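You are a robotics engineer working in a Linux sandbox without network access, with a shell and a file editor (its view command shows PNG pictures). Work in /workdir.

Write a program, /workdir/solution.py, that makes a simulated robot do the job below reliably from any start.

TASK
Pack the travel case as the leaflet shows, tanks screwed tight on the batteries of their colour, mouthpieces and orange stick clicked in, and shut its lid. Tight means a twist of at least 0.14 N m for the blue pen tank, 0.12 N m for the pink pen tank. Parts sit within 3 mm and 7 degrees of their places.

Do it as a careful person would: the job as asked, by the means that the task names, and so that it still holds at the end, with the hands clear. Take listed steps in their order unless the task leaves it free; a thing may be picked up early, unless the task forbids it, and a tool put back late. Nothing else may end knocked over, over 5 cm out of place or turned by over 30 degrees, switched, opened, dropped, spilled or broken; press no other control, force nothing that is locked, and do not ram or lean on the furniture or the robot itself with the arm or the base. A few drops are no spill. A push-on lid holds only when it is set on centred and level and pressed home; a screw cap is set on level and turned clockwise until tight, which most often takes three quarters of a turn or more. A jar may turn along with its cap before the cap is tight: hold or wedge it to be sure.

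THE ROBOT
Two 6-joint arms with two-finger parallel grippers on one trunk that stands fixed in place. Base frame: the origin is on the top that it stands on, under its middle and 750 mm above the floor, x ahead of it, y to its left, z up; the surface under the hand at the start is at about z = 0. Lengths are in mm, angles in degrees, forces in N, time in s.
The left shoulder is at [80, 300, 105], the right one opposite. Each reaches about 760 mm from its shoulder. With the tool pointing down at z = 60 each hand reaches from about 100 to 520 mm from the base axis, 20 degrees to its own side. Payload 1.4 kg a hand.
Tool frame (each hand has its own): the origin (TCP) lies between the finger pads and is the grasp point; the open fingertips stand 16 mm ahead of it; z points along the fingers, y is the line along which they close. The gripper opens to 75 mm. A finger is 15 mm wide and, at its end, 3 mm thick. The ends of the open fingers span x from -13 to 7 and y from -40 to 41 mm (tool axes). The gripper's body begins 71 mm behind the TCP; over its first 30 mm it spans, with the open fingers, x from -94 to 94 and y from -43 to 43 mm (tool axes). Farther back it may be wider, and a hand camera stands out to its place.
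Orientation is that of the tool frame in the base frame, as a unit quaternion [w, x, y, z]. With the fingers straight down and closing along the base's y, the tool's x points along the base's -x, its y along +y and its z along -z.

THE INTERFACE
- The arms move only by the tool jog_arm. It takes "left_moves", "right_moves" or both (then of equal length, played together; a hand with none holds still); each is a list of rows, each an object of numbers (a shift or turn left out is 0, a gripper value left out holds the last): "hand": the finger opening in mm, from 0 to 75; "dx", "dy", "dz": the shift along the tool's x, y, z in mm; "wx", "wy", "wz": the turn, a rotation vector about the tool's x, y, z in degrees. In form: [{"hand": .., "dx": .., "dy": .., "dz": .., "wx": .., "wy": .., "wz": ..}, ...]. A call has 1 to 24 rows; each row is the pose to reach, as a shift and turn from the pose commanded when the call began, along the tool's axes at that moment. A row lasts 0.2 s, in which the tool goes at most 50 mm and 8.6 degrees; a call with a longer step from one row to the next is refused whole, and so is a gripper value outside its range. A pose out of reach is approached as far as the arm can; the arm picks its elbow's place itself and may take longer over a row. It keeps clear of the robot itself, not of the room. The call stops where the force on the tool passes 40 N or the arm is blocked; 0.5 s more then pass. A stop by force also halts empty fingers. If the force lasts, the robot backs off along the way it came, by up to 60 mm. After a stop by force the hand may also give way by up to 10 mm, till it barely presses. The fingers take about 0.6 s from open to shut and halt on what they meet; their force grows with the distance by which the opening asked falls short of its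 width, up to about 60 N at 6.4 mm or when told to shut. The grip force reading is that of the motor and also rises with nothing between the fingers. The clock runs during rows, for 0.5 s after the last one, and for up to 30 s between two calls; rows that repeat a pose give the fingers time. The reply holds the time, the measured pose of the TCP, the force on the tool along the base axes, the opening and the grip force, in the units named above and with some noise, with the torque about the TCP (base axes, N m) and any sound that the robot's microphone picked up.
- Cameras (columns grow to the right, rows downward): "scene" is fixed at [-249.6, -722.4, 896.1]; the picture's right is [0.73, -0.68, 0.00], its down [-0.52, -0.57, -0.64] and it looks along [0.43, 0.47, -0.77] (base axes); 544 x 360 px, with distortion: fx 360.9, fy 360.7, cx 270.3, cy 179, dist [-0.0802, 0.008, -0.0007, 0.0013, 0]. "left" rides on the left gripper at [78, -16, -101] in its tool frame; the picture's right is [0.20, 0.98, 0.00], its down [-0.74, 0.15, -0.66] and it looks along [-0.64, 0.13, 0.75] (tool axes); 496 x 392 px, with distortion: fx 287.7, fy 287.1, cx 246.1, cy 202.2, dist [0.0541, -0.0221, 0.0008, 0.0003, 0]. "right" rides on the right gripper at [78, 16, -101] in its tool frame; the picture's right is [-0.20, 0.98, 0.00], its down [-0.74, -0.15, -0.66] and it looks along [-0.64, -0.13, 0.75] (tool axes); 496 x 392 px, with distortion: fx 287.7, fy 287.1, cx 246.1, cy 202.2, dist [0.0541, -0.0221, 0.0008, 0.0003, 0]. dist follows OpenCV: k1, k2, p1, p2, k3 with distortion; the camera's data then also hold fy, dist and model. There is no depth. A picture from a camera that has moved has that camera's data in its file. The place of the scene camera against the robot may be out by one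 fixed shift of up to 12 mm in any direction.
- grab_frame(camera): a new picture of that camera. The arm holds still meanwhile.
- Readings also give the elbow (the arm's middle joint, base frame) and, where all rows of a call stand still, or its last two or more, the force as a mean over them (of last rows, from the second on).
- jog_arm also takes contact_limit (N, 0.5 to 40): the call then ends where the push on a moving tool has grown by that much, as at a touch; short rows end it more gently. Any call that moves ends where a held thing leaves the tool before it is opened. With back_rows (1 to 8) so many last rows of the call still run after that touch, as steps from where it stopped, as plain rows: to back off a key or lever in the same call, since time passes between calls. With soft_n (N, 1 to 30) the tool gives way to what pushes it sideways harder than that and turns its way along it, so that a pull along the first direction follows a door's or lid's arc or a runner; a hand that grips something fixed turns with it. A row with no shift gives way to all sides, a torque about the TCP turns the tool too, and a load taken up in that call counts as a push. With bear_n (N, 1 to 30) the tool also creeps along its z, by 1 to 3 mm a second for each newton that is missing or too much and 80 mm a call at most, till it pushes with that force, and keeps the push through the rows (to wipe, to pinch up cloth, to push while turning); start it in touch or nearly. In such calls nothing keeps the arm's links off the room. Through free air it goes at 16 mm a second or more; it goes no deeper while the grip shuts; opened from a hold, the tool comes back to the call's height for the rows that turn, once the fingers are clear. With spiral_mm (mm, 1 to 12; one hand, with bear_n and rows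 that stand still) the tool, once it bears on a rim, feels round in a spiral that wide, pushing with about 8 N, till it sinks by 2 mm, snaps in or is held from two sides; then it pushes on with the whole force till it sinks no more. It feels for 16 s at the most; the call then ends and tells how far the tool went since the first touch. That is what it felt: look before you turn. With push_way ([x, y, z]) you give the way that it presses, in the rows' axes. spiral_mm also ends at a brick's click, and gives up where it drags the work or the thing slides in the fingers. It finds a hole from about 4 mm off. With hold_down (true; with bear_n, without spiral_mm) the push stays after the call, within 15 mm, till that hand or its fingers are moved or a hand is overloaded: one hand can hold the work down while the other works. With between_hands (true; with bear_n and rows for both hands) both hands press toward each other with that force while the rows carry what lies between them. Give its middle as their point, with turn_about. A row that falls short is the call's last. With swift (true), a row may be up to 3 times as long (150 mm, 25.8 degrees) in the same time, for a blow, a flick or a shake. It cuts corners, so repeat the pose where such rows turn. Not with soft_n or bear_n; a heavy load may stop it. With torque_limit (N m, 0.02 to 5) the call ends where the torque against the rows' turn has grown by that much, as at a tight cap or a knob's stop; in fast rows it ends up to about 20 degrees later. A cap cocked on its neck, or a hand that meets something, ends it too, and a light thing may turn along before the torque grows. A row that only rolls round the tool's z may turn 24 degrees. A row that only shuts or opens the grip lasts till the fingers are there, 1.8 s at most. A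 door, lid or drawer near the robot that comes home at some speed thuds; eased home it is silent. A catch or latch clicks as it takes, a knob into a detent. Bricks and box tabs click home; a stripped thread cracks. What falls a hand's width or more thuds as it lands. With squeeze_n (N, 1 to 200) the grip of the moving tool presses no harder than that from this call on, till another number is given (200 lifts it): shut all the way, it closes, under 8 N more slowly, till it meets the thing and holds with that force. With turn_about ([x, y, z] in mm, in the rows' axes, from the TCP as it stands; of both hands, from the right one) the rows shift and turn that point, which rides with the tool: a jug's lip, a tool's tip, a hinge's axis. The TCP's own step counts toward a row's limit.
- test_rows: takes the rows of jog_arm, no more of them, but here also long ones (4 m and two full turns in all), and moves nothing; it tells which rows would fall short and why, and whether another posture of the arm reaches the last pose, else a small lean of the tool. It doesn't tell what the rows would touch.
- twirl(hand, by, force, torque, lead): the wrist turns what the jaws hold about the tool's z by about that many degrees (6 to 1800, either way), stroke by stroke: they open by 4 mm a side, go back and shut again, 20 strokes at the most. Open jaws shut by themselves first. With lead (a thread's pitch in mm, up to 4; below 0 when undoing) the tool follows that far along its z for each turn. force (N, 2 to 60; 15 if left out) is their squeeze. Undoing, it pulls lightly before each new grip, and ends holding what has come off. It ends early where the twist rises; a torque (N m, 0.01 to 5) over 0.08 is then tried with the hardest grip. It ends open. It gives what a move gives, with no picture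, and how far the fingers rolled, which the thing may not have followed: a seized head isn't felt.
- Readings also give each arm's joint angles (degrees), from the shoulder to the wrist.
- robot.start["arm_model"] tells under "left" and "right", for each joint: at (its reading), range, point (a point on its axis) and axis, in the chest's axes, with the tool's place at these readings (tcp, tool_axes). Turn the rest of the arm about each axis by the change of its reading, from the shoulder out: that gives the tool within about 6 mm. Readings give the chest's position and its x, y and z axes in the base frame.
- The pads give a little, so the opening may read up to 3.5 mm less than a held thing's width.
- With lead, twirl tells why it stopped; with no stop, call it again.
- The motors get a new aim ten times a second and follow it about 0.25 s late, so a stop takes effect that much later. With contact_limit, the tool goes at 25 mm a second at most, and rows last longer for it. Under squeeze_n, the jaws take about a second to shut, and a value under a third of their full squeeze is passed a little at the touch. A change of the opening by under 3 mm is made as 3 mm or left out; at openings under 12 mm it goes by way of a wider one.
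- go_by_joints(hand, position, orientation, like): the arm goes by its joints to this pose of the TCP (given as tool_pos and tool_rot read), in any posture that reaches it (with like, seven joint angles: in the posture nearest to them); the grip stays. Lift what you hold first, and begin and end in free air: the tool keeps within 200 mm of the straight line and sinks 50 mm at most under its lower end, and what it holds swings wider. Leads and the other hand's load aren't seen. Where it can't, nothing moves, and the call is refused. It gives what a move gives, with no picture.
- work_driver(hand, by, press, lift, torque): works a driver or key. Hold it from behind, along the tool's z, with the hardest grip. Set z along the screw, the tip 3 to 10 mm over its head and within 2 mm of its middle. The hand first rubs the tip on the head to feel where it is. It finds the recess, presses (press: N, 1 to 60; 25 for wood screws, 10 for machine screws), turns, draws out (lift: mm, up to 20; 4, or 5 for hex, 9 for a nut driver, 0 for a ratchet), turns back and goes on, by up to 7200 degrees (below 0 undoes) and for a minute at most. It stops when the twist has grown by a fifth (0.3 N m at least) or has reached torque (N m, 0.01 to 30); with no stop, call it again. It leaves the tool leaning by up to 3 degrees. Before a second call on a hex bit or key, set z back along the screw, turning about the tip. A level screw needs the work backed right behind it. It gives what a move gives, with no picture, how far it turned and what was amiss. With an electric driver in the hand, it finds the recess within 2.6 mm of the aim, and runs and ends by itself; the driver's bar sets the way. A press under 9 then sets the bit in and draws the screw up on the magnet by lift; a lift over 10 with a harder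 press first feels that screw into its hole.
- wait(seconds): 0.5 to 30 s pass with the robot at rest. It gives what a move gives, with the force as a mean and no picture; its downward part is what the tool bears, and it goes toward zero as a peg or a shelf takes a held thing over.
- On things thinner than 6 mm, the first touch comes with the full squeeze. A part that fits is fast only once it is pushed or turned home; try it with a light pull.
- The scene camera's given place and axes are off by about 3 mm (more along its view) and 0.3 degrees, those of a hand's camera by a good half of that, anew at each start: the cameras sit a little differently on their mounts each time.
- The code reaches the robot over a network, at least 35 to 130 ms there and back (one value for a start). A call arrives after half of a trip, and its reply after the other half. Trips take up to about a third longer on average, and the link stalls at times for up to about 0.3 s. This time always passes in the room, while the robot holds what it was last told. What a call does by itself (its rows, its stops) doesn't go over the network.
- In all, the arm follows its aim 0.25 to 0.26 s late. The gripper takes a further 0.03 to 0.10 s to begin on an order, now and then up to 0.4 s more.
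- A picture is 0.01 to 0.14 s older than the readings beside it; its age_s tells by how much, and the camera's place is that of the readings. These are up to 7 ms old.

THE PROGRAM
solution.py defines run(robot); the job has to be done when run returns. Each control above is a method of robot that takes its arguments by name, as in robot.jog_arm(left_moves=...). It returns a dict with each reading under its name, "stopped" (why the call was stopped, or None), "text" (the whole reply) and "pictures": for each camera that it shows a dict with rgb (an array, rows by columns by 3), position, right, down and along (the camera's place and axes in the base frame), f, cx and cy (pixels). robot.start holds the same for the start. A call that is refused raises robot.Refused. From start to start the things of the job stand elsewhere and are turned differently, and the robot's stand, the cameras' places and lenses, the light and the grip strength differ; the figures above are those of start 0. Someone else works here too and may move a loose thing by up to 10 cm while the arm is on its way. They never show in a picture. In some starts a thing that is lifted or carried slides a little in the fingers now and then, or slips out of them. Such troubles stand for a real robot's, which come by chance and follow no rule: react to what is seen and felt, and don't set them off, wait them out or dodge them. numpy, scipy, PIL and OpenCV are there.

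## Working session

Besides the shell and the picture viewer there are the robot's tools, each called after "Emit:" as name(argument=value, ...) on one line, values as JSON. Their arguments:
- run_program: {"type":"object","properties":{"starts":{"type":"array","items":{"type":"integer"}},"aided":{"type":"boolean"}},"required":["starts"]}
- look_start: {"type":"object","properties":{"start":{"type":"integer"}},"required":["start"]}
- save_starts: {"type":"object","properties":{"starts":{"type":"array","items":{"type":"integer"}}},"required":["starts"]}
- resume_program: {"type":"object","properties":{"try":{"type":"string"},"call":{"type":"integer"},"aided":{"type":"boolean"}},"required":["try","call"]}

Start 0 reads:
clock: 0.0
left_tool_pos: [399.5, 296.3, 116.4]
left_tool_rot: [-0.006, 0.0, 1.0, -0.003]
left_force: [-0.2, -0.5, 0.0]
left_wrist_torque: [0.01, 0.01, -0.01]
left_gripper_width: 75.1
left_finger_force: 0.0
left_joint angles: [0.4, 25.7, 0.0, 75.1, 79.9, 89.6, 0.4]
left_elbow: [194.1, 299.0, 343.1]
right_tool_pos: [83.6, -648.8, 121.9]
right_tool_rot: [-0.007, 0.002, 1.0, -0.007]
right_force: [0.4, -1.0, -0.3]
right_wrist_torque: [-0.02, 0.01, 0.03]
right_gripper_width: 75.1
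right_finger_force: 0.1
right_joint angles: [-78.6, 17.8, 0.0, 84.8, 76.8, 90.9, -78.4]
right_elbow: [79.9, -398.8, 356.1]
chest position: [-0.1, 0.1, 105.1]
chest axes: [[1.0, 0.0, 0.0], [0.0, 1.0, 0.0], [0.0, 0.0, 1.0]]
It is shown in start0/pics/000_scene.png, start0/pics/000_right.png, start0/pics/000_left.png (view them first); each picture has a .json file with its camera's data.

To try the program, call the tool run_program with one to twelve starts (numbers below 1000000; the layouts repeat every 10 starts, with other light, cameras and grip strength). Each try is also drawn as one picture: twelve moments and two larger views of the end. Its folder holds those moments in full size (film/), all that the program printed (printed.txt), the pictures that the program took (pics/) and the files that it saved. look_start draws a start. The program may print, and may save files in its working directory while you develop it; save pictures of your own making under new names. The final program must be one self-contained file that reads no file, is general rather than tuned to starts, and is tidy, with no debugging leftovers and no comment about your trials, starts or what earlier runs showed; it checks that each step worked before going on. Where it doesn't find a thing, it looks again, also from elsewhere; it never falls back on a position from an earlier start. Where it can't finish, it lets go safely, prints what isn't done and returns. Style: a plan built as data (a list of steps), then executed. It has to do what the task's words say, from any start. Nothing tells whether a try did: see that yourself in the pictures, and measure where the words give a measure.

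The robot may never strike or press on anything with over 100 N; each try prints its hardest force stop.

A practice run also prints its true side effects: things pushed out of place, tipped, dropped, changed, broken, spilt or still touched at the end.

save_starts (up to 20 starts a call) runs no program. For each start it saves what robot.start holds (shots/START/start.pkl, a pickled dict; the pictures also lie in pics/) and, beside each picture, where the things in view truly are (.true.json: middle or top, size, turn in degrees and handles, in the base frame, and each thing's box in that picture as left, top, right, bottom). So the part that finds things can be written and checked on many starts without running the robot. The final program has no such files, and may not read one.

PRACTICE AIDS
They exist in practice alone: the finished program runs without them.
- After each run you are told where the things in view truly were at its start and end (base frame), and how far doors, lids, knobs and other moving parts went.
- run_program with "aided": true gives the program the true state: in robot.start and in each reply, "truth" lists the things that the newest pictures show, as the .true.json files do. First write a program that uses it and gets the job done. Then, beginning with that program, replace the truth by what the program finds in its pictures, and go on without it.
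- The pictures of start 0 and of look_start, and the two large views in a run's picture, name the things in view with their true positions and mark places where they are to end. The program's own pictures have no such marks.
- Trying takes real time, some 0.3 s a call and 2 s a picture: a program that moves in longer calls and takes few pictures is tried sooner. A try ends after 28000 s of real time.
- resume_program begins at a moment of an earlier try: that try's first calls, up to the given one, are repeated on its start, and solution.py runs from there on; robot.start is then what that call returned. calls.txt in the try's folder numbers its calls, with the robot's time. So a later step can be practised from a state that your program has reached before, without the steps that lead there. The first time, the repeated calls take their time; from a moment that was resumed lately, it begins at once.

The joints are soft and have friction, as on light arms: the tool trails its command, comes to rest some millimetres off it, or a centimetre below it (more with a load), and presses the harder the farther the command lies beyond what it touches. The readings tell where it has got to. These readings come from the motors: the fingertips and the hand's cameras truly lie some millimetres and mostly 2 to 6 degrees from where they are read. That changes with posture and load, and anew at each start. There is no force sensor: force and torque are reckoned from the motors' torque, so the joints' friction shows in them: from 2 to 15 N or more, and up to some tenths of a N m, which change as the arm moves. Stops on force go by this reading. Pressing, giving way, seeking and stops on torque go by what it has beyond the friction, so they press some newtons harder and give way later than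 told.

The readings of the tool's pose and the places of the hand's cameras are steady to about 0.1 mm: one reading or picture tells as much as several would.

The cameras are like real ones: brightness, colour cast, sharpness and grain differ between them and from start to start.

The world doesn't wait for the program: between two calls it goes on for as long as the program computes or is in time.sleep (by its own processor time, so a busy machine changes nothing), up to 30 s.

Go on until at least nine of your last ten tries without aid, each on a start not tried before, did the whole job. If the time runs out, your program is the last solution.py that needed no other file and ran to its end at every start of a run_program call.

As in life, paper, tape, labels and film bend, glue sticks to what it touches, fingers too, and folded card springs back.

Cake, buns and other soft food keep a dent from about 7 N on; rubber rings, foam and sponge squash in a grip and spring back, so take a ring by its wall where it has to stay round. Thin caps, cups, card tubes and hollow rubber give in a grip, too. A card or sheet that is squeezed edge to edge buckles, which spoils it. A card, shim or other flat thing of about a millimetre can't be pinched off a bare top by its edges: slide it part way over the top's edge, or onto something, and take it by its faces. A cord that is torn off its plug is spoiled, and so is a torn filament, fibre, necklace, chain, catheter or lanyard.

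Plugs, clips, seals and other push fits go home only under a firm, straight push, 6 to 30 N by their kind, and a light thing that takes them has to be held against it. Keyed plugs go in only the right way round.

```bash
cd /workdir; ls -laR . | head -60; for f in start0/pics/*.json; do echo $f; cat $f; echo; done; nproc; free -g; python3 -V; python3 -c "import numpy, scipy, cv2, PIL; print(numpy.__version__, scipy.__version__, cv2.__version__, PIL.__version__)"
```

```text
.:
total 16
drwxr-xr-x  4 agent agent 4096 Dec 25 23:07 .
drwxr-xr-x 22 root  root  4096 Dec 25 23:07 ..
drwxr-xr-x  2 agent agent 4096 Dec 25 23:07 pics
drwxr-xr-x  3 agent agent 4096 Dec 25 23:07 start0

./pics:
total 8
drwxr-xr-x 2 agent agent 4096 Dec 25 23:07 .
drwxr-xr-x 4 agent agent 4096 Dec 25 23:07 ..

./start0:
total 12
drwxr-xr-x 3 agent agent 4096 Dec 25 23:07 .
drwxr-xr-x 4 agent agent 4096 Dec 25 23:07 ..
drwxr-xr-x 2 agent agent 4096 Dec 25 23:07 pics

./start0/pics:
total 832
drwxr-xr-x 2 agent agent   4096 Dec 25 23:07 .
drwxr-xr-x 3 agent agent   4096 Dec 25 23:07 ..
-rw-r--r-- 1 agent agent    274 Jan  1  1970 000_left.json
-rw-r--r-- 1 agent agent 289497 Jan  1  1970 000_left.png
-rw-r--r-- 1 agent agent    274 Jan  1  1970 000_right.json
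-rw-r--r-- 1 agent agent 228443 Jan  1  1970 000_right.png
-rw-r--r-- 1 agent agent    275 Jan  1  1970 000_scene.json
-rw-r--r-- 1 agent agent 308279 Jan  1  1970 000_scene.png
start0/pics/000_left.json
{"position": [323.1, 281.2, 217.7], "right": [-0.2026, 0.9792, -0.0042], "down": [0.7468, 0.1573, 0.6462], "along": [0.6334, 0.1278, -0.7632], "f": 287.7, "cx": 246.1, "cy": 202.2, "fy": 287.1, "dist": [0.0541, -0.0221, 0.0008, 0.0003, 0], "model": "radial", "age_s": 0.135}
start0/pics/000_right.json
{"position": [7.3, -630.5, 223.6], "right": [0.2066, 0.9783, -0.0164], "down": [0.7472, -0.1469, 0.6482], "along": [0.6317, -0.1461, -0.7613], "f": 287.7, "cx": 246.1, "cy": 202.2, "fy": 287.1, "dist": [0.0541, -0.0221, 0.0008, 0.0003, 0], "model": "radial", "age_s": 0.129}
start0/pics/000_scene.json
{"position": [-249.6, -722.4, 896.1], "right": [0.7349, -0.6781, 0.0], "down": [-0.5218, -0.5654, -0.6388], "along": [0.4332, 0.4695, -0.7694], "f": 360.9, "cx": 270.3, "cy": 179.0, "fy": 360.7, "dist": [-0.0802, 0.008, -0.0007, 0.0013, 0], "model": "radial", "age_s": 0.111}
2
               total        used        free      shared  buff/cache   available
Mem:               3           0           3           0           0           3
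Swap:              0           0           0
Python 3.13.15
2.3.5 1.16.1 4.12.0 12.3.0
```

View /workdir/start0/pics/000_scene.png

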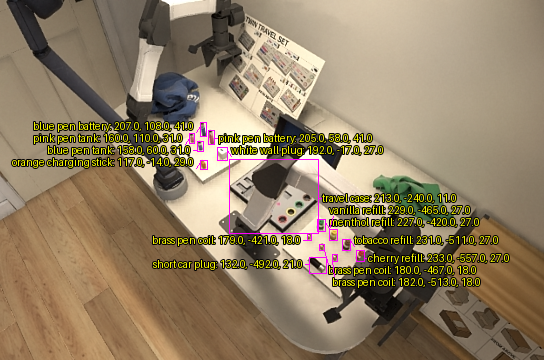

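View /workdir/start0/pics/000_left.png

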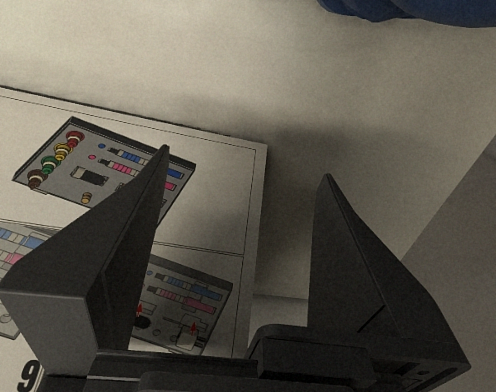

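View /workdir/start0/pics/000_right.png

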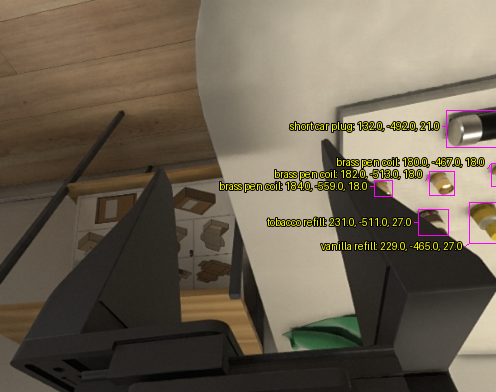

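Emit:
save_starts(starts=[0,1,2,3,4,5,6,7,8,9])

```text
shots/0: start.pkl, pics/000_scene.true.json, pics/000_right.true.json, pics/000_left.true.json
shots/1: start.pkl, pics/000_scene.true.json, pics/000_right.true.json, pics/000_left.true.json
shots/2: start.pkl, pics/000_scene.true.json, pics/000_right.true.json, pics/000_left.true.json
shots/3: start.pkl, pics/000_scene.true.json, pics/000_right.true.json, pics/000_left.true.json
shots/4: start.pkl, pics/000_scene.true.json, pics/000_right.true.json, pics/000_left.true.json
shots/5: start.pkl, pics/000_scene.true.json, pics/000_right.true.json, pics/000_left.true.json
shots/6: start.pkl, pics/000_scene.true.json, pics/000_right.true.json, pics/000_left.true.json
shots/7: start.pkl, pics/000_scene.true.json, pics/000_right.true.json, pics/000_left.true.json
shots/8: start.pkl, pics/000_scene.true.json, pics/000_right.true.json, pics/000_left.true.json
shots/9: start.pkl, pics/000_scene.true.json, pics/000_right.true.json, pics/000_left.true.json
```

Emit:
look_start(start=1)

```text
clock: 0.0
left_tool_pos: [308.2, 296.6, 120.1]
left_tool_rot: [-0.002, 0.0, 1.0, -0.003]
left_force: [-0.3, 0.7, -0.1]
left_wrist_torque: [0.0, -0.01, 0.03]
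left_gripper_width: 75.0
left_finger_force: 0.0
left_joint angles: [0.5, 4.5, 0.0, 101.0, 74.7, 89.7, 0.5]
left_elbow: [101.2, 300.0, 367.8]
right_tool_pos: [396.9, -296.7, 126.0]
right_tool_rot: [-0.008, -0.003, 1.0, 0.003]
right_force: [0.4, -0.3, 0.8]
right_wrist_torque: [0.0, -0.02, -0.02]
right_gripper_width: 75.0
right_finger_force: 0.0
right_joint angles: [0.4, 25.5, 0.0, 73.2, 82.2, 89.6, 0.0]
right_elbow: [193.9, -299.1, 342.9]
chest position: [-0.1, 0.0, 104.9]
chest axes: [[1.0, 0.0, 0.0], [0.0, 1.0, 0.0], [0.0, 0.0, 1.0]]
pictures: runs/002_start1/pics/000_scene.png, runs/002_start1/pics/000_right.png, runs/002_start1/pics/000_left.png
```

```bash
cd /workdir; ls -R shots/0; cat shots/0/pics/000_scene.true.json; echo; python3 -c "
import pickle
d=pickle.load(open('shots/0/start.pkl','rb'))
for k,v in d.items():
    if k=='pictures':
        for c,p in v.items(): print(c,{a:(b if a!='rgb' else b.shape) for a,b in p.items()})
    else: print(k,':',v)
"
```

```text
shots/0:
pics
start.pkl

shots/0/pics:
000_left.json
000_left.png
000_left.true.json
000_right.json
000_right.png
000_right.true.json
000_scene.json
000_scene.png
000_scene.true.json
{"time_s": 0.0, "things": [{"name": "travel case", "centre": [213.0, -240.0, 11.0], "size": [225.0, 160.0, 22.0], "yaw": -87.0, "tilt": 0, "foot_top_z": [0.0, 22.0], "box": [229, 159, 318, 233]}, {"name": "blue pen battery", "centre": [207.0, 108.0, 41.0], "size": [14.0, 14.0, 74.0], "yaw": -92.0, "tilt": 0, "foot_top_z": [4.0, 78.0], "box": [200, 122, 206, 136]}, {"name": "pink pen battery", "centre": [205.0, 58.0, 41.0], "size": [14.0, 14.0, 74.0], "yaw": -92.0, "tilt": 0, "foot_top_z": [4.0, 78.0], "box": [208, 130, 214, 144]}, {"name": "white wall plug", "centre": [192.0, -17.0, 27.0], "size": [22.0, 30.0, 46.0], "yaw":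 178.0, "tilt": 0, "foot_top_z": [4.0, 50.0], "box": [217, 147, 227, 160]}, {"name": "short car plug", "centre": [132.0, -492.0, 21.0], "size": [21.0, 21.0, 50.0], "yaw": -178.0, "tilt": 90, "foot_top_z": [11.0, 32.0], "box": [309, 257, 326, 273]}, {"name": "tobacco refill", "centre": [231.0, -511.0, 27.0], "size": [19.0, 19.0, 46.0], "yaw": -88.0, "tilt": 0, "foot_top_z": [4.0, 50.0], "box": [342, 239, 350, 250]}, {"name": "brass pen coil", "centre": [179.0, -421.0, 18.0], "size": [11.0, 11.0, 26.0], "yaw": -88.0, "tilt": 0, "foot_top_z": [5.0, 31.0], "box": [307, 233, 311, 240]}, {"name": "menthol refill", "centre": [227.0, -420.0, 27.0], "size": [19.0, 19.0, 46.0], "yaw": -88.0, "tilt": 0, "foot_top_z": [4.0, 50.0], "box": [317, 219, 325, 231]}, {"name": "brass pen coil", "centre": [180.0, -467.0, 18.0], "size": [11.0, 11.0, 26.0], "yaw": -88.0, "tilt": 0, "foot_top_z": [5.0, 31.0], "box": [319, 244, 324, 250]}, {"name": "vanilla refill", "centre": [229.0, -465.0, 27.0], "size": [19.0, 19.0, 46.0], "yaw": -88.0, "tilt": 0, "foot_top_z": [4.0, 50.0], "box": [329, 229, 337, 240]}, {"name": "brass pen coil", "centre": [182.0, -513.0, 18.0], "size": [11.0, 11.0, 26.0], "yaw": -88.0, "tilt": 0, "foot_top_z": [5.0, 31.0], "box": [332, 254, 337, 261]}, {"name": "cherry refill", "centre": [233.0, -557.0, 27.0], "size": [19.0, 19.0, 46.0], "yaw": -88.0, "tilt": 0, "foot_top_z": [4.0, 50.0], "box": [356, 250, 364, 261]}, {"name": "brass pen coil", "centre": [184.0, -559.0, 18.0], "size": [11.0, 11.0, 26.0], "yaw": -88.0, "tilt": 0, "foot_top_z": [5.0, 31.0]}, {"name": "blue pen tank", "centre": [158.0, 60.0, 31.0], "size": [14.0, 14.0, 45.0], "yaw": -92.0, "tilt": 0, "foot_top_z": [8.0, 53.0], "box": [197, 141, 203, 151]}, {"name": "pink pen tank", "centre": [160.0, 110.0, 31.0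], "size": [14.0, 14.0, 45.0], "yaw": -92.0, "tilt": 0, "foot_top_z": [8.0, 53.0], "box": [189, 133, 194, 143]}, {"name": "orange charging stick", "centre": [117.0, -14.0, 29.0], "size": [10.0, 18.0, 38.0], "yaw": 178.0, "tilt": 0, "foot_top_z": [10.0, 48.0], "box": [200, 160, 207, 169]}]}
stopped : None
text : clock: 0.0
left_tool_pos: [399.5, 296.3, 116.4]
left_tool_rot: [-0.006, 0.0, 1.0, -0.003]
left_force: [-0.2, -0.5, 0.0]
left_wrist_torque: [0.01, 0.01, -0.01]
left_gripper_width: 75.1
left_finger_force: 0.0
left_joint angles: [0.4, 25.7, 0.0, 75.1, 79.9, 89.6, 0.4]
left_elbow: [194.1, 299.0, 343.1]
right_tool_pos: [83.6, -648.8, 121.9]
right_tool_rot: [-0.007, 0.002, 1.0, -0.007]
right_force: [0.4, -1.0, -0.3]
right_wrist_torque: [-0.02, 0.01, 0.03]
right_gripper_width: 75.1
right_finger_force: 0.1
right_joint angles: [-78.6, 17.8, 0.0, 84.8, 76.8, 90.9, -78.4]
right_elbow: [79.9, -398.8, 356.1]
chest position: [-0.1, 0.1, 105.1]
chest axes: [[1.0, 0.0, 0.0], [0.0, 1.0, 0.0], [0.0, 0.0, 1.0]]
clock : 0.0
left_tool_pos : [399.5, 296.3, 116.4]
left_tool_rot : [-0.006, 0.0, 1.0, -0.003]
left_force : [-0.2, -0.5, 0.0]
left_wrist_torque : [0.01, 0.01, -0.01]
left_gripper_width : 75.1
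left_finger_force : 0.0
left_joint angles : [0.4, 25.7, 0.0, 75.1, 79.9, 89.6, 0.4]
left_elbow : [194.1, 299.0, 343.1]
right_tool_pos : [83.6, -648.8, 121.9]
right_tool_rot : [-0.007, 0.002, 1.0, -0.007]
right_force : [0.4, -1.0, -0.3]
right_wrist_torque : [-0.02, 0.01, 0.03]
right_gripper_width : 75.1
right_finger_force : 0.1
right_joint angles : [-78.6, 17.8, 0.0, 84.8, 76.8, 90.9, -78.4]
right_elbow : [79.9, -398.8, 356.1]
chest position : [-0.1, 0.1, 105.1]
chest axes : [[1.0, 0.0, 0.0], [0.0, 1.0, 0.0], [0.0, 0.0, 1.0]]
scene {'position': array([-249.6, -722.4,  896.1]), 'right': array([ 0.7349, -0.6781,  0.    ]), 'down': array([-0.5218, -0.5654, -0.6388]), 'along': array([ 0.4332,  0.4695, -0.7694]), 'f': 360.9, 'cx': 270.3, 'cy': 179.0, 'fy': 360.7, 'dist': array([-0.0802,  0.008 , -0.0007,  0.0013,  0.    ]), 'model': 'radial', 'age_s': 0.111, 'rgb': (360, 544, 3)}
right {'position': array([   7.3, -630.5,  223.6]), 'right': array([ 0.2066,  0.9783, -0.0164]), 'down': array([ 0.7472, -0.1469,  0.6482]), 'along': array([ 0.6317, -0.1461, -0.7613]), 'f': 287.7, 'cx': 246.1, 'cy': 202.2, 'fy': 287.1, 'dist': array([ 0.0541, -0.0221,  0.0008,  0.0003,  0.    ]), 'model': 'radial', 'age_s': 0.129, 'rgb': (392, 496, 3)}
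left {'position': array([323.1, 281.2, 217.7]), 'right': array([-0.2026,  0.9792, -0.0042]), 'down': array([0.7468, 0.1573, 0.6462]), 'along': array([ 0.6334,  0.1278, -0.7632]), 'f': 287.7, 'cx': 246.1, 'cy': 202.2, 'fy': 287.1, 'dist': array([ 0.0541, -0.0221,  0.0008,  0.0003,  0.    ]), 'model': 'radial', 'age_s': 0.135, 'rgb': (392, 496, 3)}
arm_model : {'left': {'at': [0.41, 25.68, 0.0, 75.1, 79.89, 89.65, 0.43], 'range': [[-148.0, 173.0], [-88.0, 118.0], [0.0, 0.0], [2.0, 175.0], [-88.0, 88.0], [2.0, 178.0], [-118.0, 118.0]], 'point': [[60.0, 300.0, -40.9], [80.0, 299.8, 0.0], [80.0, 299.8, 0.0], [194.4, 299.0, 238.0], [446.3, 297.2, 251.1], [484.9, 297.0, 176.6], [445.0, 297.0, 141.8]], 'axis': [[0.0, 0.0, -1.0], [0.0072, 1.0, 0.0], [0.0, 0.0, 0.0], [0.0072, 1.0, 0.0], [0.0072, 1.0, 0.0], [0.9999, -0.0072, -0.0117], [0.0117, 0.006, 0.9999]], 'slides': [False, False, False, False, False, False, False], 'tcp': [399.5, 296.2, 11.3], 'tool_axes': [[-0.9999, -0.0004, 0.0117], [-0.0004, 1.0, -0.006], [-0.0117, -0.006, -0.9999]]}, 'right': {'at': [-78.6, 17.77, 0.0, 84.83, 76.81, 90.91, -78.43], 'range': [[-148.0, 173.0], [-88.0, 118.0], [0.0, 0.0], [2.0, 175.0], [-88.0, 88.0], [2.0, 178.0], [-118.0, 118.0]], 'point': [[60.0, -300.0, -40.9], [64.0, -319.6, 0.0], [64.0, -319.6, 0.0], [79.9, -398.6, 251.4], [129.7, -645.8, 256.5], [137.7, -685.3, 182.9], [129.4, -647.0, 147.2]], 'axis': [[0.0, 0.0, 1.0], [0.9803, 0.1976, 0.0], [0.0, 0.0, 0.0], [0.9803, 0.1976, 0.0], [0.9803, 0.1976, 0.0], [-0.1976, 0.9802, -0.0102], [-0.0135, -0.0131, -0.9998]], 'slides': [False, False, False, False, False, False, False], 'tcp': [83.6, -648.6, 16.9], 'tool_axes': [[-0.9999, 0.0032, 0.0135], [0.003, 0.9999, -0.0132], [-0.0135, -0.0131, -0.9998]]}}
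```

View /workdir/runs/002_start1/pics/000_scene.png

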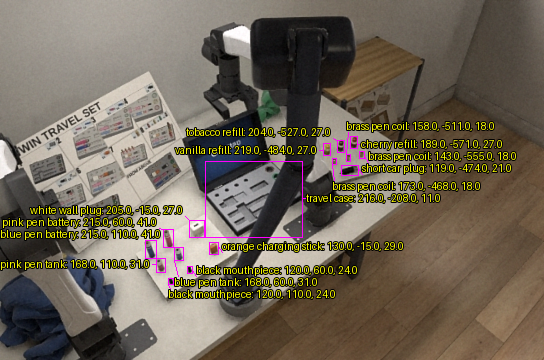

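```bash
cd /workdir; mkdir -p v; python3 -c "
import cv2, numpy as np, json, pickle
ims=[cv2.imread(f'shots/{i}/pics/000_scene.png') for i in range(10)]
print([i.shape for i in ims])
for k,ids in enumerate([(0,1,2,3),(4,5,6,7),(8,9,0,1)]):
    a=[cv2.resize(ims[i],None,fx=1.7,fy=1.7,interpolation=cv2.INTER_CUBIC) for i in ids]
    cv2.imwrite(f'v/scenes{k}.png',np.vstack([np.hstack(a[:2]),np.hstack(a[2:])]))
for i in range(10):
    d=pickle.load(open(f'shots/{i}/start.pkl','rb'))
    print('---',i,d['left_tool_pos'],d['right_tool_pos'],d['pictures']['scene']['position'],d['pictures']['scene']['f'],d['pictures']['left']['f'],d['pictures']['right']['f'])
    th={}
    for c in ['scene','left','right']:
        for t in json.load(open(f'shots/{i}/pics/000_{c}.true.json'))['things']:
            th[(t['name'],tuple(t['centre']))]=t
    for k in sorted(th):
        t=th[k]; print('  ',t['name'],t['centre'],t['size'],t['yaw'],t['tilt'],t['foot_top_z'],{a:b for a,b in t.items() if a not in('name','centre','size','yaw','tilt','foot_top_z','box')} or '')
"
```

```text
[(360, 544, 3), (360, 544, 3), (360, 544, 3), (360, 544, 3), (360, 544, 3), (360, 544, 3), (360, 544, 3), (360, 544, 3), (360, 544, 3), (360, 544, 3)]
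--- 0 [399.5, 296.3, 116.4] [83.6, -648.8, 121.9] [-249.6 -722.4  896.1] 360.9 287.7 287.7
   blue pen battery [207.0, 108.0, 41.0] [14.0, 14.0, 74.0] -92.0 0 [4.0, 78.0] 
   blue pen tank [158.0, 60.0, 31.0] [14.0, 14.0, 45.0] -92.0 0 [8.0, 53.0] 
   brass pen coil [179.0, -421.0, 18.0] [11.0, 11.0, 26.0] -88.0 0 [5.0, 31.0] 
   brass pen coil [180.0, -467.0, 18.0] [11.0, 11.0, 26.0] -88.0 0 [5.0, 31.0] 
   brass pen coil [182.0, -513.0, 18.0] [11.0, 11.0, 26.0] -88.0 0 [5.0, 31.0] 
   brass pen coil [184.0, -559.0, 18.0] [11.0, 11.0, 26.0] -88.0 0 [5.0, 31.0] 
   cherry refill [233.0, -557.0, 27.0] [19.0, 19.0, 46.0] -88.0 0 [4.0, 50.0] 
   menthol refill [227.0, -420.0, 27.0] [19.0, 19.0, 46.0] -88.0 0 [4.0, 50.0] 
   orange charging stick [117.0, -14.0, 29.0] [10.0, 18.0, 38.0] 178.0 0 [10.0, 48.0] 
   pink pen battery [205.0, 58.0, 41.0] [14.0, 14.0, 74.0] -92.0 0 [4.0, 78.0] 
   pink pen tank [160.0, 110.0, 31.0] [14.0, 14.0, 45.0] -92.0 0 [8.0, 53.0] 
   short car plug [132.0, -492.0, 21.0] [21.0, 21.0, 50.0] -178.0 90 [11.0, 32.0] 
   tobacco refill [231.0, -511.0, 27.0] [19.0, 19.0, 46.0] -88.0 0 [4.0, 50.0] 
   travel case [213.0, -240.0, 11.0] [225.0, 160.0, 22.0] -87.0 0 [0.0, 22.0] 
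   vanilla refill [229.0, -465.0, 27.0] [19.0, 19.0, 46.0] -88.0 0 [4.0, 50.0] 
   white wall plug [192.0, -17.0, 27.0] [22.0, 30.0, 46.0] 178.0 0 [4.0, 50.0] 
--- 1 [308.2, 296.6, 120.1] [396.9, -296.7, 126.0] [-394.7  237.2  870.6] 413.9 287.7 287.7
   black mouthpiece [120.0, 60.0, 24.0] [9.0, 9.0, 20.0] -90.0 0 [14.0, 34.0] 
   black mouthpiece [120.0, 110.0, 24.0] [9.0, 9.0, 20.0] -90.0 0 [14.0, 34.0] 
   blue pen battery [215.0, 110.0, 41.0] [14.0, 14.0, 74.0] -90.0 0 [4.0, 78.0] 
   blue pen tank [168.0, 60.0, 31.0] [14.0, 14.0, 45.0] -90.0 0 [8.0, 53.0] 
   brass pen coil [143.0, -555.0, 18.0] [11.0, 11.0, 26.0] -109.0 0 [5.0, 31.0] 
   brass pen coil [158.0, -511.0, 18.0] [11.0, 11.0, 26.0] -109.0 0 [5.0, 31.0] 
   brass pen coil [173.0, -468.0, 18.0] [11.0, 11.0, 26.0] -109.0 0 [5.0, 31.0] 
   cherry refill [189.0, -571.0, 27.0] [19.0, 19.0, 46.0] -109.0 0 [4.0, 50.0] 
   orange charging stick [130.0, -15.0, 29.0] [10.0, 18.0, 38.0] 180.0 0 [10.0, 48.0] 
   pink pen battery [215.0, 60.0, 41.0] [14.0, 14.0, 74.0] -90.0 0 [4.0, 78.0] 
   pink pen tank [168.0, 110.0, 31.0] [14.0, 14.0, 45.0] -90.0 0 [8.0, 53.0] 
   short car plug [119.0, -474.0, 21.0] [21.0, 21.0, 50.0] 161.0 90 [11.0, 32.0] 
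   tobacco refill [204.0, -527.0, 27.0] [19.0, 19.0, 46.0] -109.0 0 [4.0, 50.0] 
   travel case [216.0, -208.0, 11.0] [225.0, 160.0, 22.0] -93.0 0 [0.0, 22.0] 
   vanilla refill [219.0, -484.0, 27.0] [19.0, 19.0, 46.0] -109.0 0 [4.0, 50.0] 
   white wall plug [205.0, -15.0, 27.0] [22.0, 30.0, 46.0] -180.0 0 [4.0, 50.0] 
--- 2 [397.4, 296.0, 113.2] [399.0, -296.0, 120.0] [474.1 549.7 906.3] 336.7 287.7 287.7
   blue pen battery [181.0, -315.0, 41.0] [14.0, 14.0, 74.0] 96.0 0 [4.0, 78.0] 
   blue pen tank [222.0, -260.0, 31.0] [14.0, 14.0, 45.0] 96.0 0 [8.0, 53.0] 
   brass pen coil [228.0, 269.0, 18.0] [11.0, 11.0, 26.0] 85.0 0 [5.0, 31.0] 
   brass pen coil [232.0, 315.0, 18.0] [11.0, 11.0, 26.0] 85.0 0 [5.0, 31.0] 
   brass pen coil [236.0, 361.0, 18.0] [11.0, 11.0, 26.0] 85.0 0 [5.0, 31.0] 
   cherry refill [187.0, 365.0, 27.0] [19.0, 19.0, 46.0] 85.0 0 [4.0, 50.0] 
   menthol refill [176.0, 227.0, 27.0] [19.0, 19.0, 46.0] 85.0 0 [4.0, 50.0] 
   orange charging stick [252.0, -181.0, 29.0] [10.0, 18.0, 38.0] 6.0 0 [10.0, 48.0] 
   pink pen battery [176.0, -266.0, 41.0] [14.0, 14.0, 74.0] 96.0 0 [4.0, 78.0] 
   pink pen tank [228.0, -310.0, 31.0] [14.0, 14.0, 45.0] 96.0 0 [8.0, 53.0] 
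   refill holder [229.0, 292.0, 7.0] [200.0, 150.0, 14.0] 85.0 0 [0.0, 14.0] 
   short car plug [279.0, 288.0, 21.0] [21.0, 21.0, 50.0] -5.0 90 [11.0, 32.0] 
   tobacco refill [183.0, 319.0, 27.0] [19.0, 19.0, 46.0] 85.0 0 [4.0, 50.0] 
   travel case [195.0, 41.0, 11.0] [225.0, 160.0, 22.0] 97.0 0 [0.0, 22.0] 
   vanilla refill [179.0, 273.0, 27.0] [19.0, 19.0, 46.0] 85.0 0 [4.0, 50.0] 
   white wall plug [177.0, -190.0, 27.0] [22.0, 30.0, 46.0] 6.0 0 [4.0, 50.0] 
--- 3 [306.3, 296.1, 125.6] [399.0, -297.4, 119.8] [-405.8 -737.1  628.2] 451.8 287.7 287.7
   black mouthpiece [138.0, 119.0, 24.0] [9.0, 9.0, 20.0] -100.0 0 [14.0, 34.0] 
   blue pen battery [231.0, 102.0, 41.0] [14.0, 14.0, 74.0] -100.0 0 [4.0, 78.0] 
   blue pen tank [176.0, 61.0, 31.0] [14.0, 14.0, 45.0] -100.0 0 [8.0, 53.0] 
   brass pen coil [213.0, -569.0, 18.0] [11.0, 11.0, 26.0] -90.0 0 [5.0, 31.0] 
   brass pen coil [213.0, -523.0, 18.0] [11.0, 11.0, 26.0] -90.0 0 [5.0, 31.0] 
   brass pen coil [213.0, -477.0, 18.0] [11.0, 11.0, 26.0] -90.0 0 [5.0, 31.0] 
   brass pen coil [214.0, -431.0, 18.0] [11.0, 11.0, 26.0] -90.0 0 [5.0, 31.0] 
   cherry refill [262.0, -569.0, 27.0] [19.0, 19.0, 46.0] -90.0 0 [4.0, 50.0] 
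   menthol refill [263.0, -431.0, 27.0] [19.0, 19.0, 46.0] -90.0 0 [4.0, 50.0] 
   pink pen battery [222.0, 52.0, 41.0] [14.0, 14.0, 74.0] -100.0 0 [4.0, 78.0] 
   pink pen tank [185.0, 110.0, 31.0] [14.0, 14.0, 45.0] -100.0 0 [8.0, 53.0] 
   short car plug [164.0, -499.0, 21.0] [21.0, 21.0, 50.0] 180.0 90 [11.0, 32.0] 
   tobacco refill [262.0, -523.0, 27.0] [19.0, 19.0, 46.0] -90.0 0 [4.0, 50.0] 
   travel case [201.0, -232.0, 11.0] [225.0, 160.0, 22.0] -89.0 0 [0.0, 22.0] 
   vanilla refill [262.0, -477.0, 27.0] [19.0, 19.0, 46.0] -90.0 0 [4.0, 50.0] 
   white wall plug [199.0, -19.0, 27.0] [22.0, 30.0, 46.0] 170.0 0 [4.0, 50.0] 
--- 4 [399.1, 296.2, 105.4] [83.4, -648.6, 121.6] [-89.8 390.7 946.1] 448.6 287.7 287.7
   black mouthpiece [125.0, 109.0, 24.0] [9.0, 9.0, 20.0] -84.0 0 [14.0, 34.0] 
   blue pen battery [219.0, 120.0, 41.0] [14.0, 14.0, 74.0] -84.0 0 [4.0, 78.0] 
   blue pen tank [178.0, 65.0, 31.0] [14.0, 14.0, 45.0] -84.0 0 [8.0, 53.0] 
   brass pen coil [174.0, -549.0, 18.0] [11.0, 11.0, 26.0] -96.0 0 [5.0, 31.0] 
   brass pen coil [179.0, -503.0, 18.0] [11.0, 11.0, 26.0] -96.0 0 [5.0, 31.0] 
   brass pen coil [184.0, -458.0, 18.0] [11.0, 11.0, 26.0] -96.0 0 [5.0, 31.0] 
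   brass pen coil [189.0, -412.0, 18.0] [11.0, 11.0, 26.0] -96.0 0 [5.0, 31.0] 
   cherry refill [222.0, -554.0, 27.0] [19.0, 19.0, 46.0] -96.0 0 [4.0, 50.0] 
   menthol refill [237.0, -417.0, 27.0] [19.0, 19.0, 46.0] -96.0 0 [4.0, 50.0] 
   pink pen battery [225.0, 70.0, 41.0] [14.0, 14.0, 74.0] -84.0 0 [4.0, 78.0] 
   pink pen tank [172.0, 115.0, 31.0] [14.0, 14.0, 45.0] -84.0 0 [8.0, 53.0] 
   short car plug [132.0, -475.0, 21.0] [21.0, 21.0, 50.0] 174.0 90 [11.0, 32.0] 
   tobacco refill [227.0, -509.0, 27.0] [19.0, 19.0, 46.0] -96.0 0 [4.0, 50.0] 
   travel case [219.0, -231.0, 11.0] [225.0, 160.0, 22.0] -90.0 0 [0.0, 22.0] 
   vanilla refill [232.0, -463.0, 27.0] [19.0, 19.0, 46.0] -96.0 0 [4.0, 50.0] 
   white wall plug [223.0, -5.0, 27.0] [22.0, 30.0, 46.0] -174.0 0 [4.0, 50.0] 
--- 5 [306.0, 296.7, 127.4] [161.1, -540.6, 125.6] [-114.1  419.8  863.4] 451.8 287.7 287.7
   black mouthpiece [106.0, 112.0, 24.0] [9.0, 9.0, 20.0] -91.0 0 [14.0, 34.0] 
   blue pen battery [201.0, 110.0, 41.0] [14.0, 14.0, 74.0] -91.0 0 [4.0, 78.0] 
   blue pen tank [153.0, 61.0, 31.0] [14.0, 14.0, 45.0] -91.0 0 [8.0, 53.0] 
   brass pen coil [212.0, -415.0, 18.0] [11.0, 11.0, 26.0] -88.0 0 [5.0, 31.0] 
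   brass pen coil [213.0, -461.0, 18.0] [11.0, 11.0, 26.0] -88.0 0 [5.0, 31.0] 
   brass pen coil [214.0, -507.0, 18.0] [11.0, 11.0, 26.0] -88.0 0 [5.0, 31.0] 
   brass pen coil [216.0, -553.0, 18.0] [11.0, 11.0, 26.0] -88.0 0 [5.0, 31.0] 
   cherry refill [265.0, -552.0, 27.0] [19.0, 19.0, 46.0] -88.0 0 [4.0, 50.0] 
   menthol refill [261.0, -414.0, 27.0] [19.0, 19.0, 46.0] -88.0 0 [4.0, 50.0] 
   pink pen battery [200.0, 60.0, 41.0] [14.0, 14.0, 74.0] -91.0 0 [4.0, 78.0] 
   pink pen tank [154.0, 111.0, 31.0] [14.0, 14.0, 45.0] -91.0 0 [8.0, 53.0] 
   short car plug [165.0, -485.0, 21.0] [21.0, 21.0, 50.0] -178.0 90 [11.0, 32.0] 
   tobacco refill [263.0, -506.0, 27.0] [19.0, 19.0, 46.0] -88.0 0 [4.0, 50.0] 
   travel case [216.0, -238.0, 11.0] [225.0, 160.0, 22.0] -97.0 0 [0.0, 22.0] 
   vanilla refill [262.0, -460.0, 27.0] [19.0, 19.0, 46.0] -88.0 0 [4.0, 50.0] 
   white wall plug [188.0, -15.0, 27.0] [22.0, 30.0, 46.0] 179.0 0 [4.0, 50.0] 
--- 6 [309.5, 296.4, 113.0] [157.8, -545.6, 117.1] [-448.5 -959.6  953.4] 451.8 287.7 287.7
   blue pen battery [215.0, 110.0, 41.0] [14.0, 14.0, 74.0] -90.0 0 [4.0, 78.0] 
   blue pen tank [168.0, 60.0, 31.0] [14.0, 14.0, 45.0] -90.0 0 [8.0, 53.0] 
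   brass pen coil [188.0, -552.0, 18.0] [11.0, 11.0, 26.0] -100.0 0 [5.0, 31.0] 
   brass pen coil [196.0, -507.0, 18.0] [11.0, 11.0, 26.0] -100.0 0 [5.0, 31.0] 
   brass pen coil [204.0, -461.0, 18.0] [11.0, 11.0, 26.0] -100.0 0 [5.0, 31.0] 
   brass pen coil [212.0, -416.0, 18.0] [11.0, 11.0, 26.0] -100.0 0 [5.0, 31.0] 
   cherry refill [236.0, -560.0, 27.0] [19.0, 19.0, 46.0] -100.0 0 [4.0, 50.0] 
   menthol refill [260.0, -424.0, 27.0] [19.0, 19.0, 46.0] -100.0 0 [4.0, 50.0] 
   orange charging stick [130.0, -15.0, 29.0] [10.0, 18.0, 38.0] 180.0 0 [10.0, 48.0] 
   pink pen battery [215.0, 60.0, 41.0] [14.0, 14.0, 74.0] -90.0 0 [4.0, 78.0] 
   pink pen tank [168.0, 110.0, 31.0] [14.0, 14.0, 45.0] -90.0 0 [8.0, 53.0] 
   short car plug [151.0, -475.0, 21.0] [21.0, 21.0, 50.0] 170.0 90 [11.0, 32.0] 
   tobacco refill [244.0, -515.0, 27.0] [19.0, 19.0, 46.0] -100.0 0 [4.0, 50.0] 
   travel case [211.0, -202.0, 11.0] [225.0, 160.0, 22.0] -83.0 0 [0.0, 22.0] 
   vanilla refill [252.0, -470.0, 27.0] [19.0, 19.0, 46.0] -100.0 0 [4.0, 50.0] 
   white wall plug [205.0, -15.0, 27.0] [22.0, 30.0, 46.0] -180.0 0 [4.0, 50.0] 
--- 7 [398.6, 296.3, 115.2] [397.6, -296.2, 122.2] [ 600.5 -698.1  835.7] 407.8 287.7 287.7
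   black mouthpiece [277.0, -418.0, 24.0] [9.0, 9.0, 20.0] 88.0 0 [14.0, 34.0] 
   black mouthpiece [279.0, -368.0, 24.0] [9.0, 9.0, 20.0] 88.0 0 [14.0, 34.0] 
   blue pen battery [182.0, -415.0, 41.0] [14.0, 14.0, 74.0] 88.0 0 [4.0, 78.0] 
   blue pen tank [231.0, -366.0, 31.0] [14.0, 14.0, 45.0] 88.0 0 [8.0, 53.0] 
   brass pen coil [222.0, 217.0, 18.0] [11.0, 11.0, 26.0] 93.0 0 [5.0, 31.0] 
   brass pen coil [225.0, 171.0, 18.0] [11.0, 11.0, 26.0] 93.0 0 [5.0, 31.0] 
   brass pen coil [227.0, 125.0, 18.0] [11.0, 11.0, 26.0] 93.0 0 [5.0, 31.0] 
   cherry refill [171.0, 260.0, 27.0] [19.0, 19.0, 46.0] 93.0 0 [4.0, 50.0] 
   menthol refill [178.0, 122.0, 27.0] [19.0, 19.0, 46.0] 93.0 0 [4.0, 50.0] 
   pink pen battery [184.0, -365.0, 41.0] [14.0, 14.0, 74.0] 88.0 0 [4.0, 78.0] 
   pink pen tank [229.0, -416.0, 31.0] [14.0, 14.0, 45.0] 88.0 0 [8.0, 53.0] 
   short car plug [272.0, 196.0, 21.0] [21.0, 21.0, 50.0] 3.0 90 [11.0, 32.0] 
   tobacco refill [173.0, 214.0, 27.0] [19.0, 19.0, 46.0] 93.0 0 [4.0, 50.0] 
   travel case [201.0, -70.0, 11.0] [225.0, 160.0, 22.0] 86.0 0 [0.0, 22.0] 
   vanilla refill [176.0, 168.0, 27.0] [19.0, 19.0, 46.0] 93.0 0 [4.0, 50.0] 
   white wall plug [197.0, -290.0, 27.0] [22.0, 30.0, 46.0] -2.0 0 [4.0, 50.0] 
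--- 8 [398.9, 296.2, 122.2] [398.3, -297.8, 123.9] [-229.  -704.9  846.6] 383.7 287.7 287.7
   blue pen battery [212.0, 111.0, 41.0] [14.0, 14.0, 74.0] -95.0 0 [4.0, 78.0] 
   blue pen tank [161.0, 65.0, 31.0] [14.0, 14.0, 45.0] -95.0 0 [8.0, 53.0] 
   brass pen coil [212.0, -554.0, 18.0] [11.0, 11.0, 26.0] -91.0 0 [5.0, 31.0] 
   brass pen coil [212.0, -508.0, 18.0] [11.0, 11.0, 26.0] -91.0 0 [5.0, 31.0] 
   brass pen coil [213.0, -462.0, 18.0] [11.0, 11.0, 26.0] -91.0 0 [5.0, 31.0] 
   brass pen coil [213.0, -416.0, 18.0] [11.0, 11.0, 26.0] -91.0 0 [5.0, 31.0] 
   cherry refill [261.0, -554.0, 27.0] [19.0, 19.0, 46.0] -91.0 0 [4.0, 50.0] 
   menthol refill [262.0, -416.0, 27.0] [19.0, 19.0, 46.0] -91.0 0 [4.0, 50.0] 
   orange charging stick [117.0, -7.0, 29.0] [10.0, 18.0, 38.0] 175.0 0 [10.0, 48.0] 
   pink pen battery [208.0, 61.0, 41.0] [14.0, 14.0, 74.0] -95.0 0 [4.0, 78.0] 
   pink pen tank [165.0, 115.0, 31.0] [14.0, 14.0, 45.0] -95.0 0 [8.0, 53.0] 
   short car plug [163.0, -484.0, 21.0] [21.0, 21.0, 50.0] 179.0 90 [11.0, 32.0] 
   tobacco refill [261.0, -508.0, 27.0] [19.0, 19.0, 46.0] -91.0 0 [4.0, 50.0] 
   travel case [216.0, -203.0, 11.0] [225.0, 160.0, 22.0] -97.0 0 [0.0, 22.0] 
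   vanilla refill [262.0, -462.0, 27.0] [19.0, 19.0, 46.0] -91.0 0 [4.0, 50.0] 
   white wall plug [192.0, -13.0, 27.0] [22.0, 30.0, 46.0] 175.0 0 [4.0, 50.0] 
--- 9 [396.6, 296.4, 150.9] [399.4, -299.8, 117.3] [-534.9 -692.6 1143.6] 451.8 287.7 287.7
   blue pen battery [217.0, 118.0, 41.0] [14.0, 14.0, 74.0] -87.0 0 [4.0, 78.0] 
   blue pen tank [173.0, 65.0, 31.0] [14.0, 14.0, 45.0] -87.0 0 [8.0, 53.0] 
   brass pen coil [168.0, -434.0, 18.0] [11.0, 11.0, 26.0] -82.0 0 [5.0, 31.0] 
   brass pen coil [180.0, -526.0, 18.0] [11.0, 11.0, 26.0] -82.0 0 [5.0, 31.0] 
   brass pen coil [186.0, -571.0, 18.0] [11.0, 11.0, 26.0] -82.0 0 [5.0, 31.0] 
   cherry refill [235.0, -565.0, 27.0] [19.0, 19.0, 46.0] -82.0 0 [4.0, 50.0] 
   menthol refill [216.0, -428.0, 27.0] [19.0, 19.0, 46.0] -82.0 0 [4.0, 50.0] 
   orange charging stick [138.0, -11.0, 29.0] [10.0, 18.0, 38.0] -177.0 0 [10.0, 48.0] 
   pink pen battery [220.0, 68.0, 41.0] [14.0, 14.0, 74.0] -87.0 0 [4.0, 78.0] 
   pink pen tank [170.0, 115.0, 31.0] [14.0, 14.0, 45.0] -87.0 0 [8.0, 53.0] 
   short car plug [128.0, -509.0, 21.0] [21.0, 21.0, 50.0] -172.0 90 [11.0, 32.0] 
   tobacco refill [229.0, -519.0, 27.0] [19.0, 19.0, 46.0] -82.0 0 [4.0, 50.0] 
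   travel case [212.0, -239.0, 11.0] [225.0, 160.0, 22.0] -93.0 0 [0.0, 22.0] Traceback (most recent call last):
  File "<string>", line 16, in <module>
    t=th[k]; print('  ',t['name'],t['centre'],t['size'],t['yaw'],t['tilt'],t['foot_top_z'],{a:b for a,b in t.items() if a not in('name','centre','size','yaw','tilt','foot_top_z','box')} or '')
                                              ~^^^^^^^^
KeyError: 'size'
```

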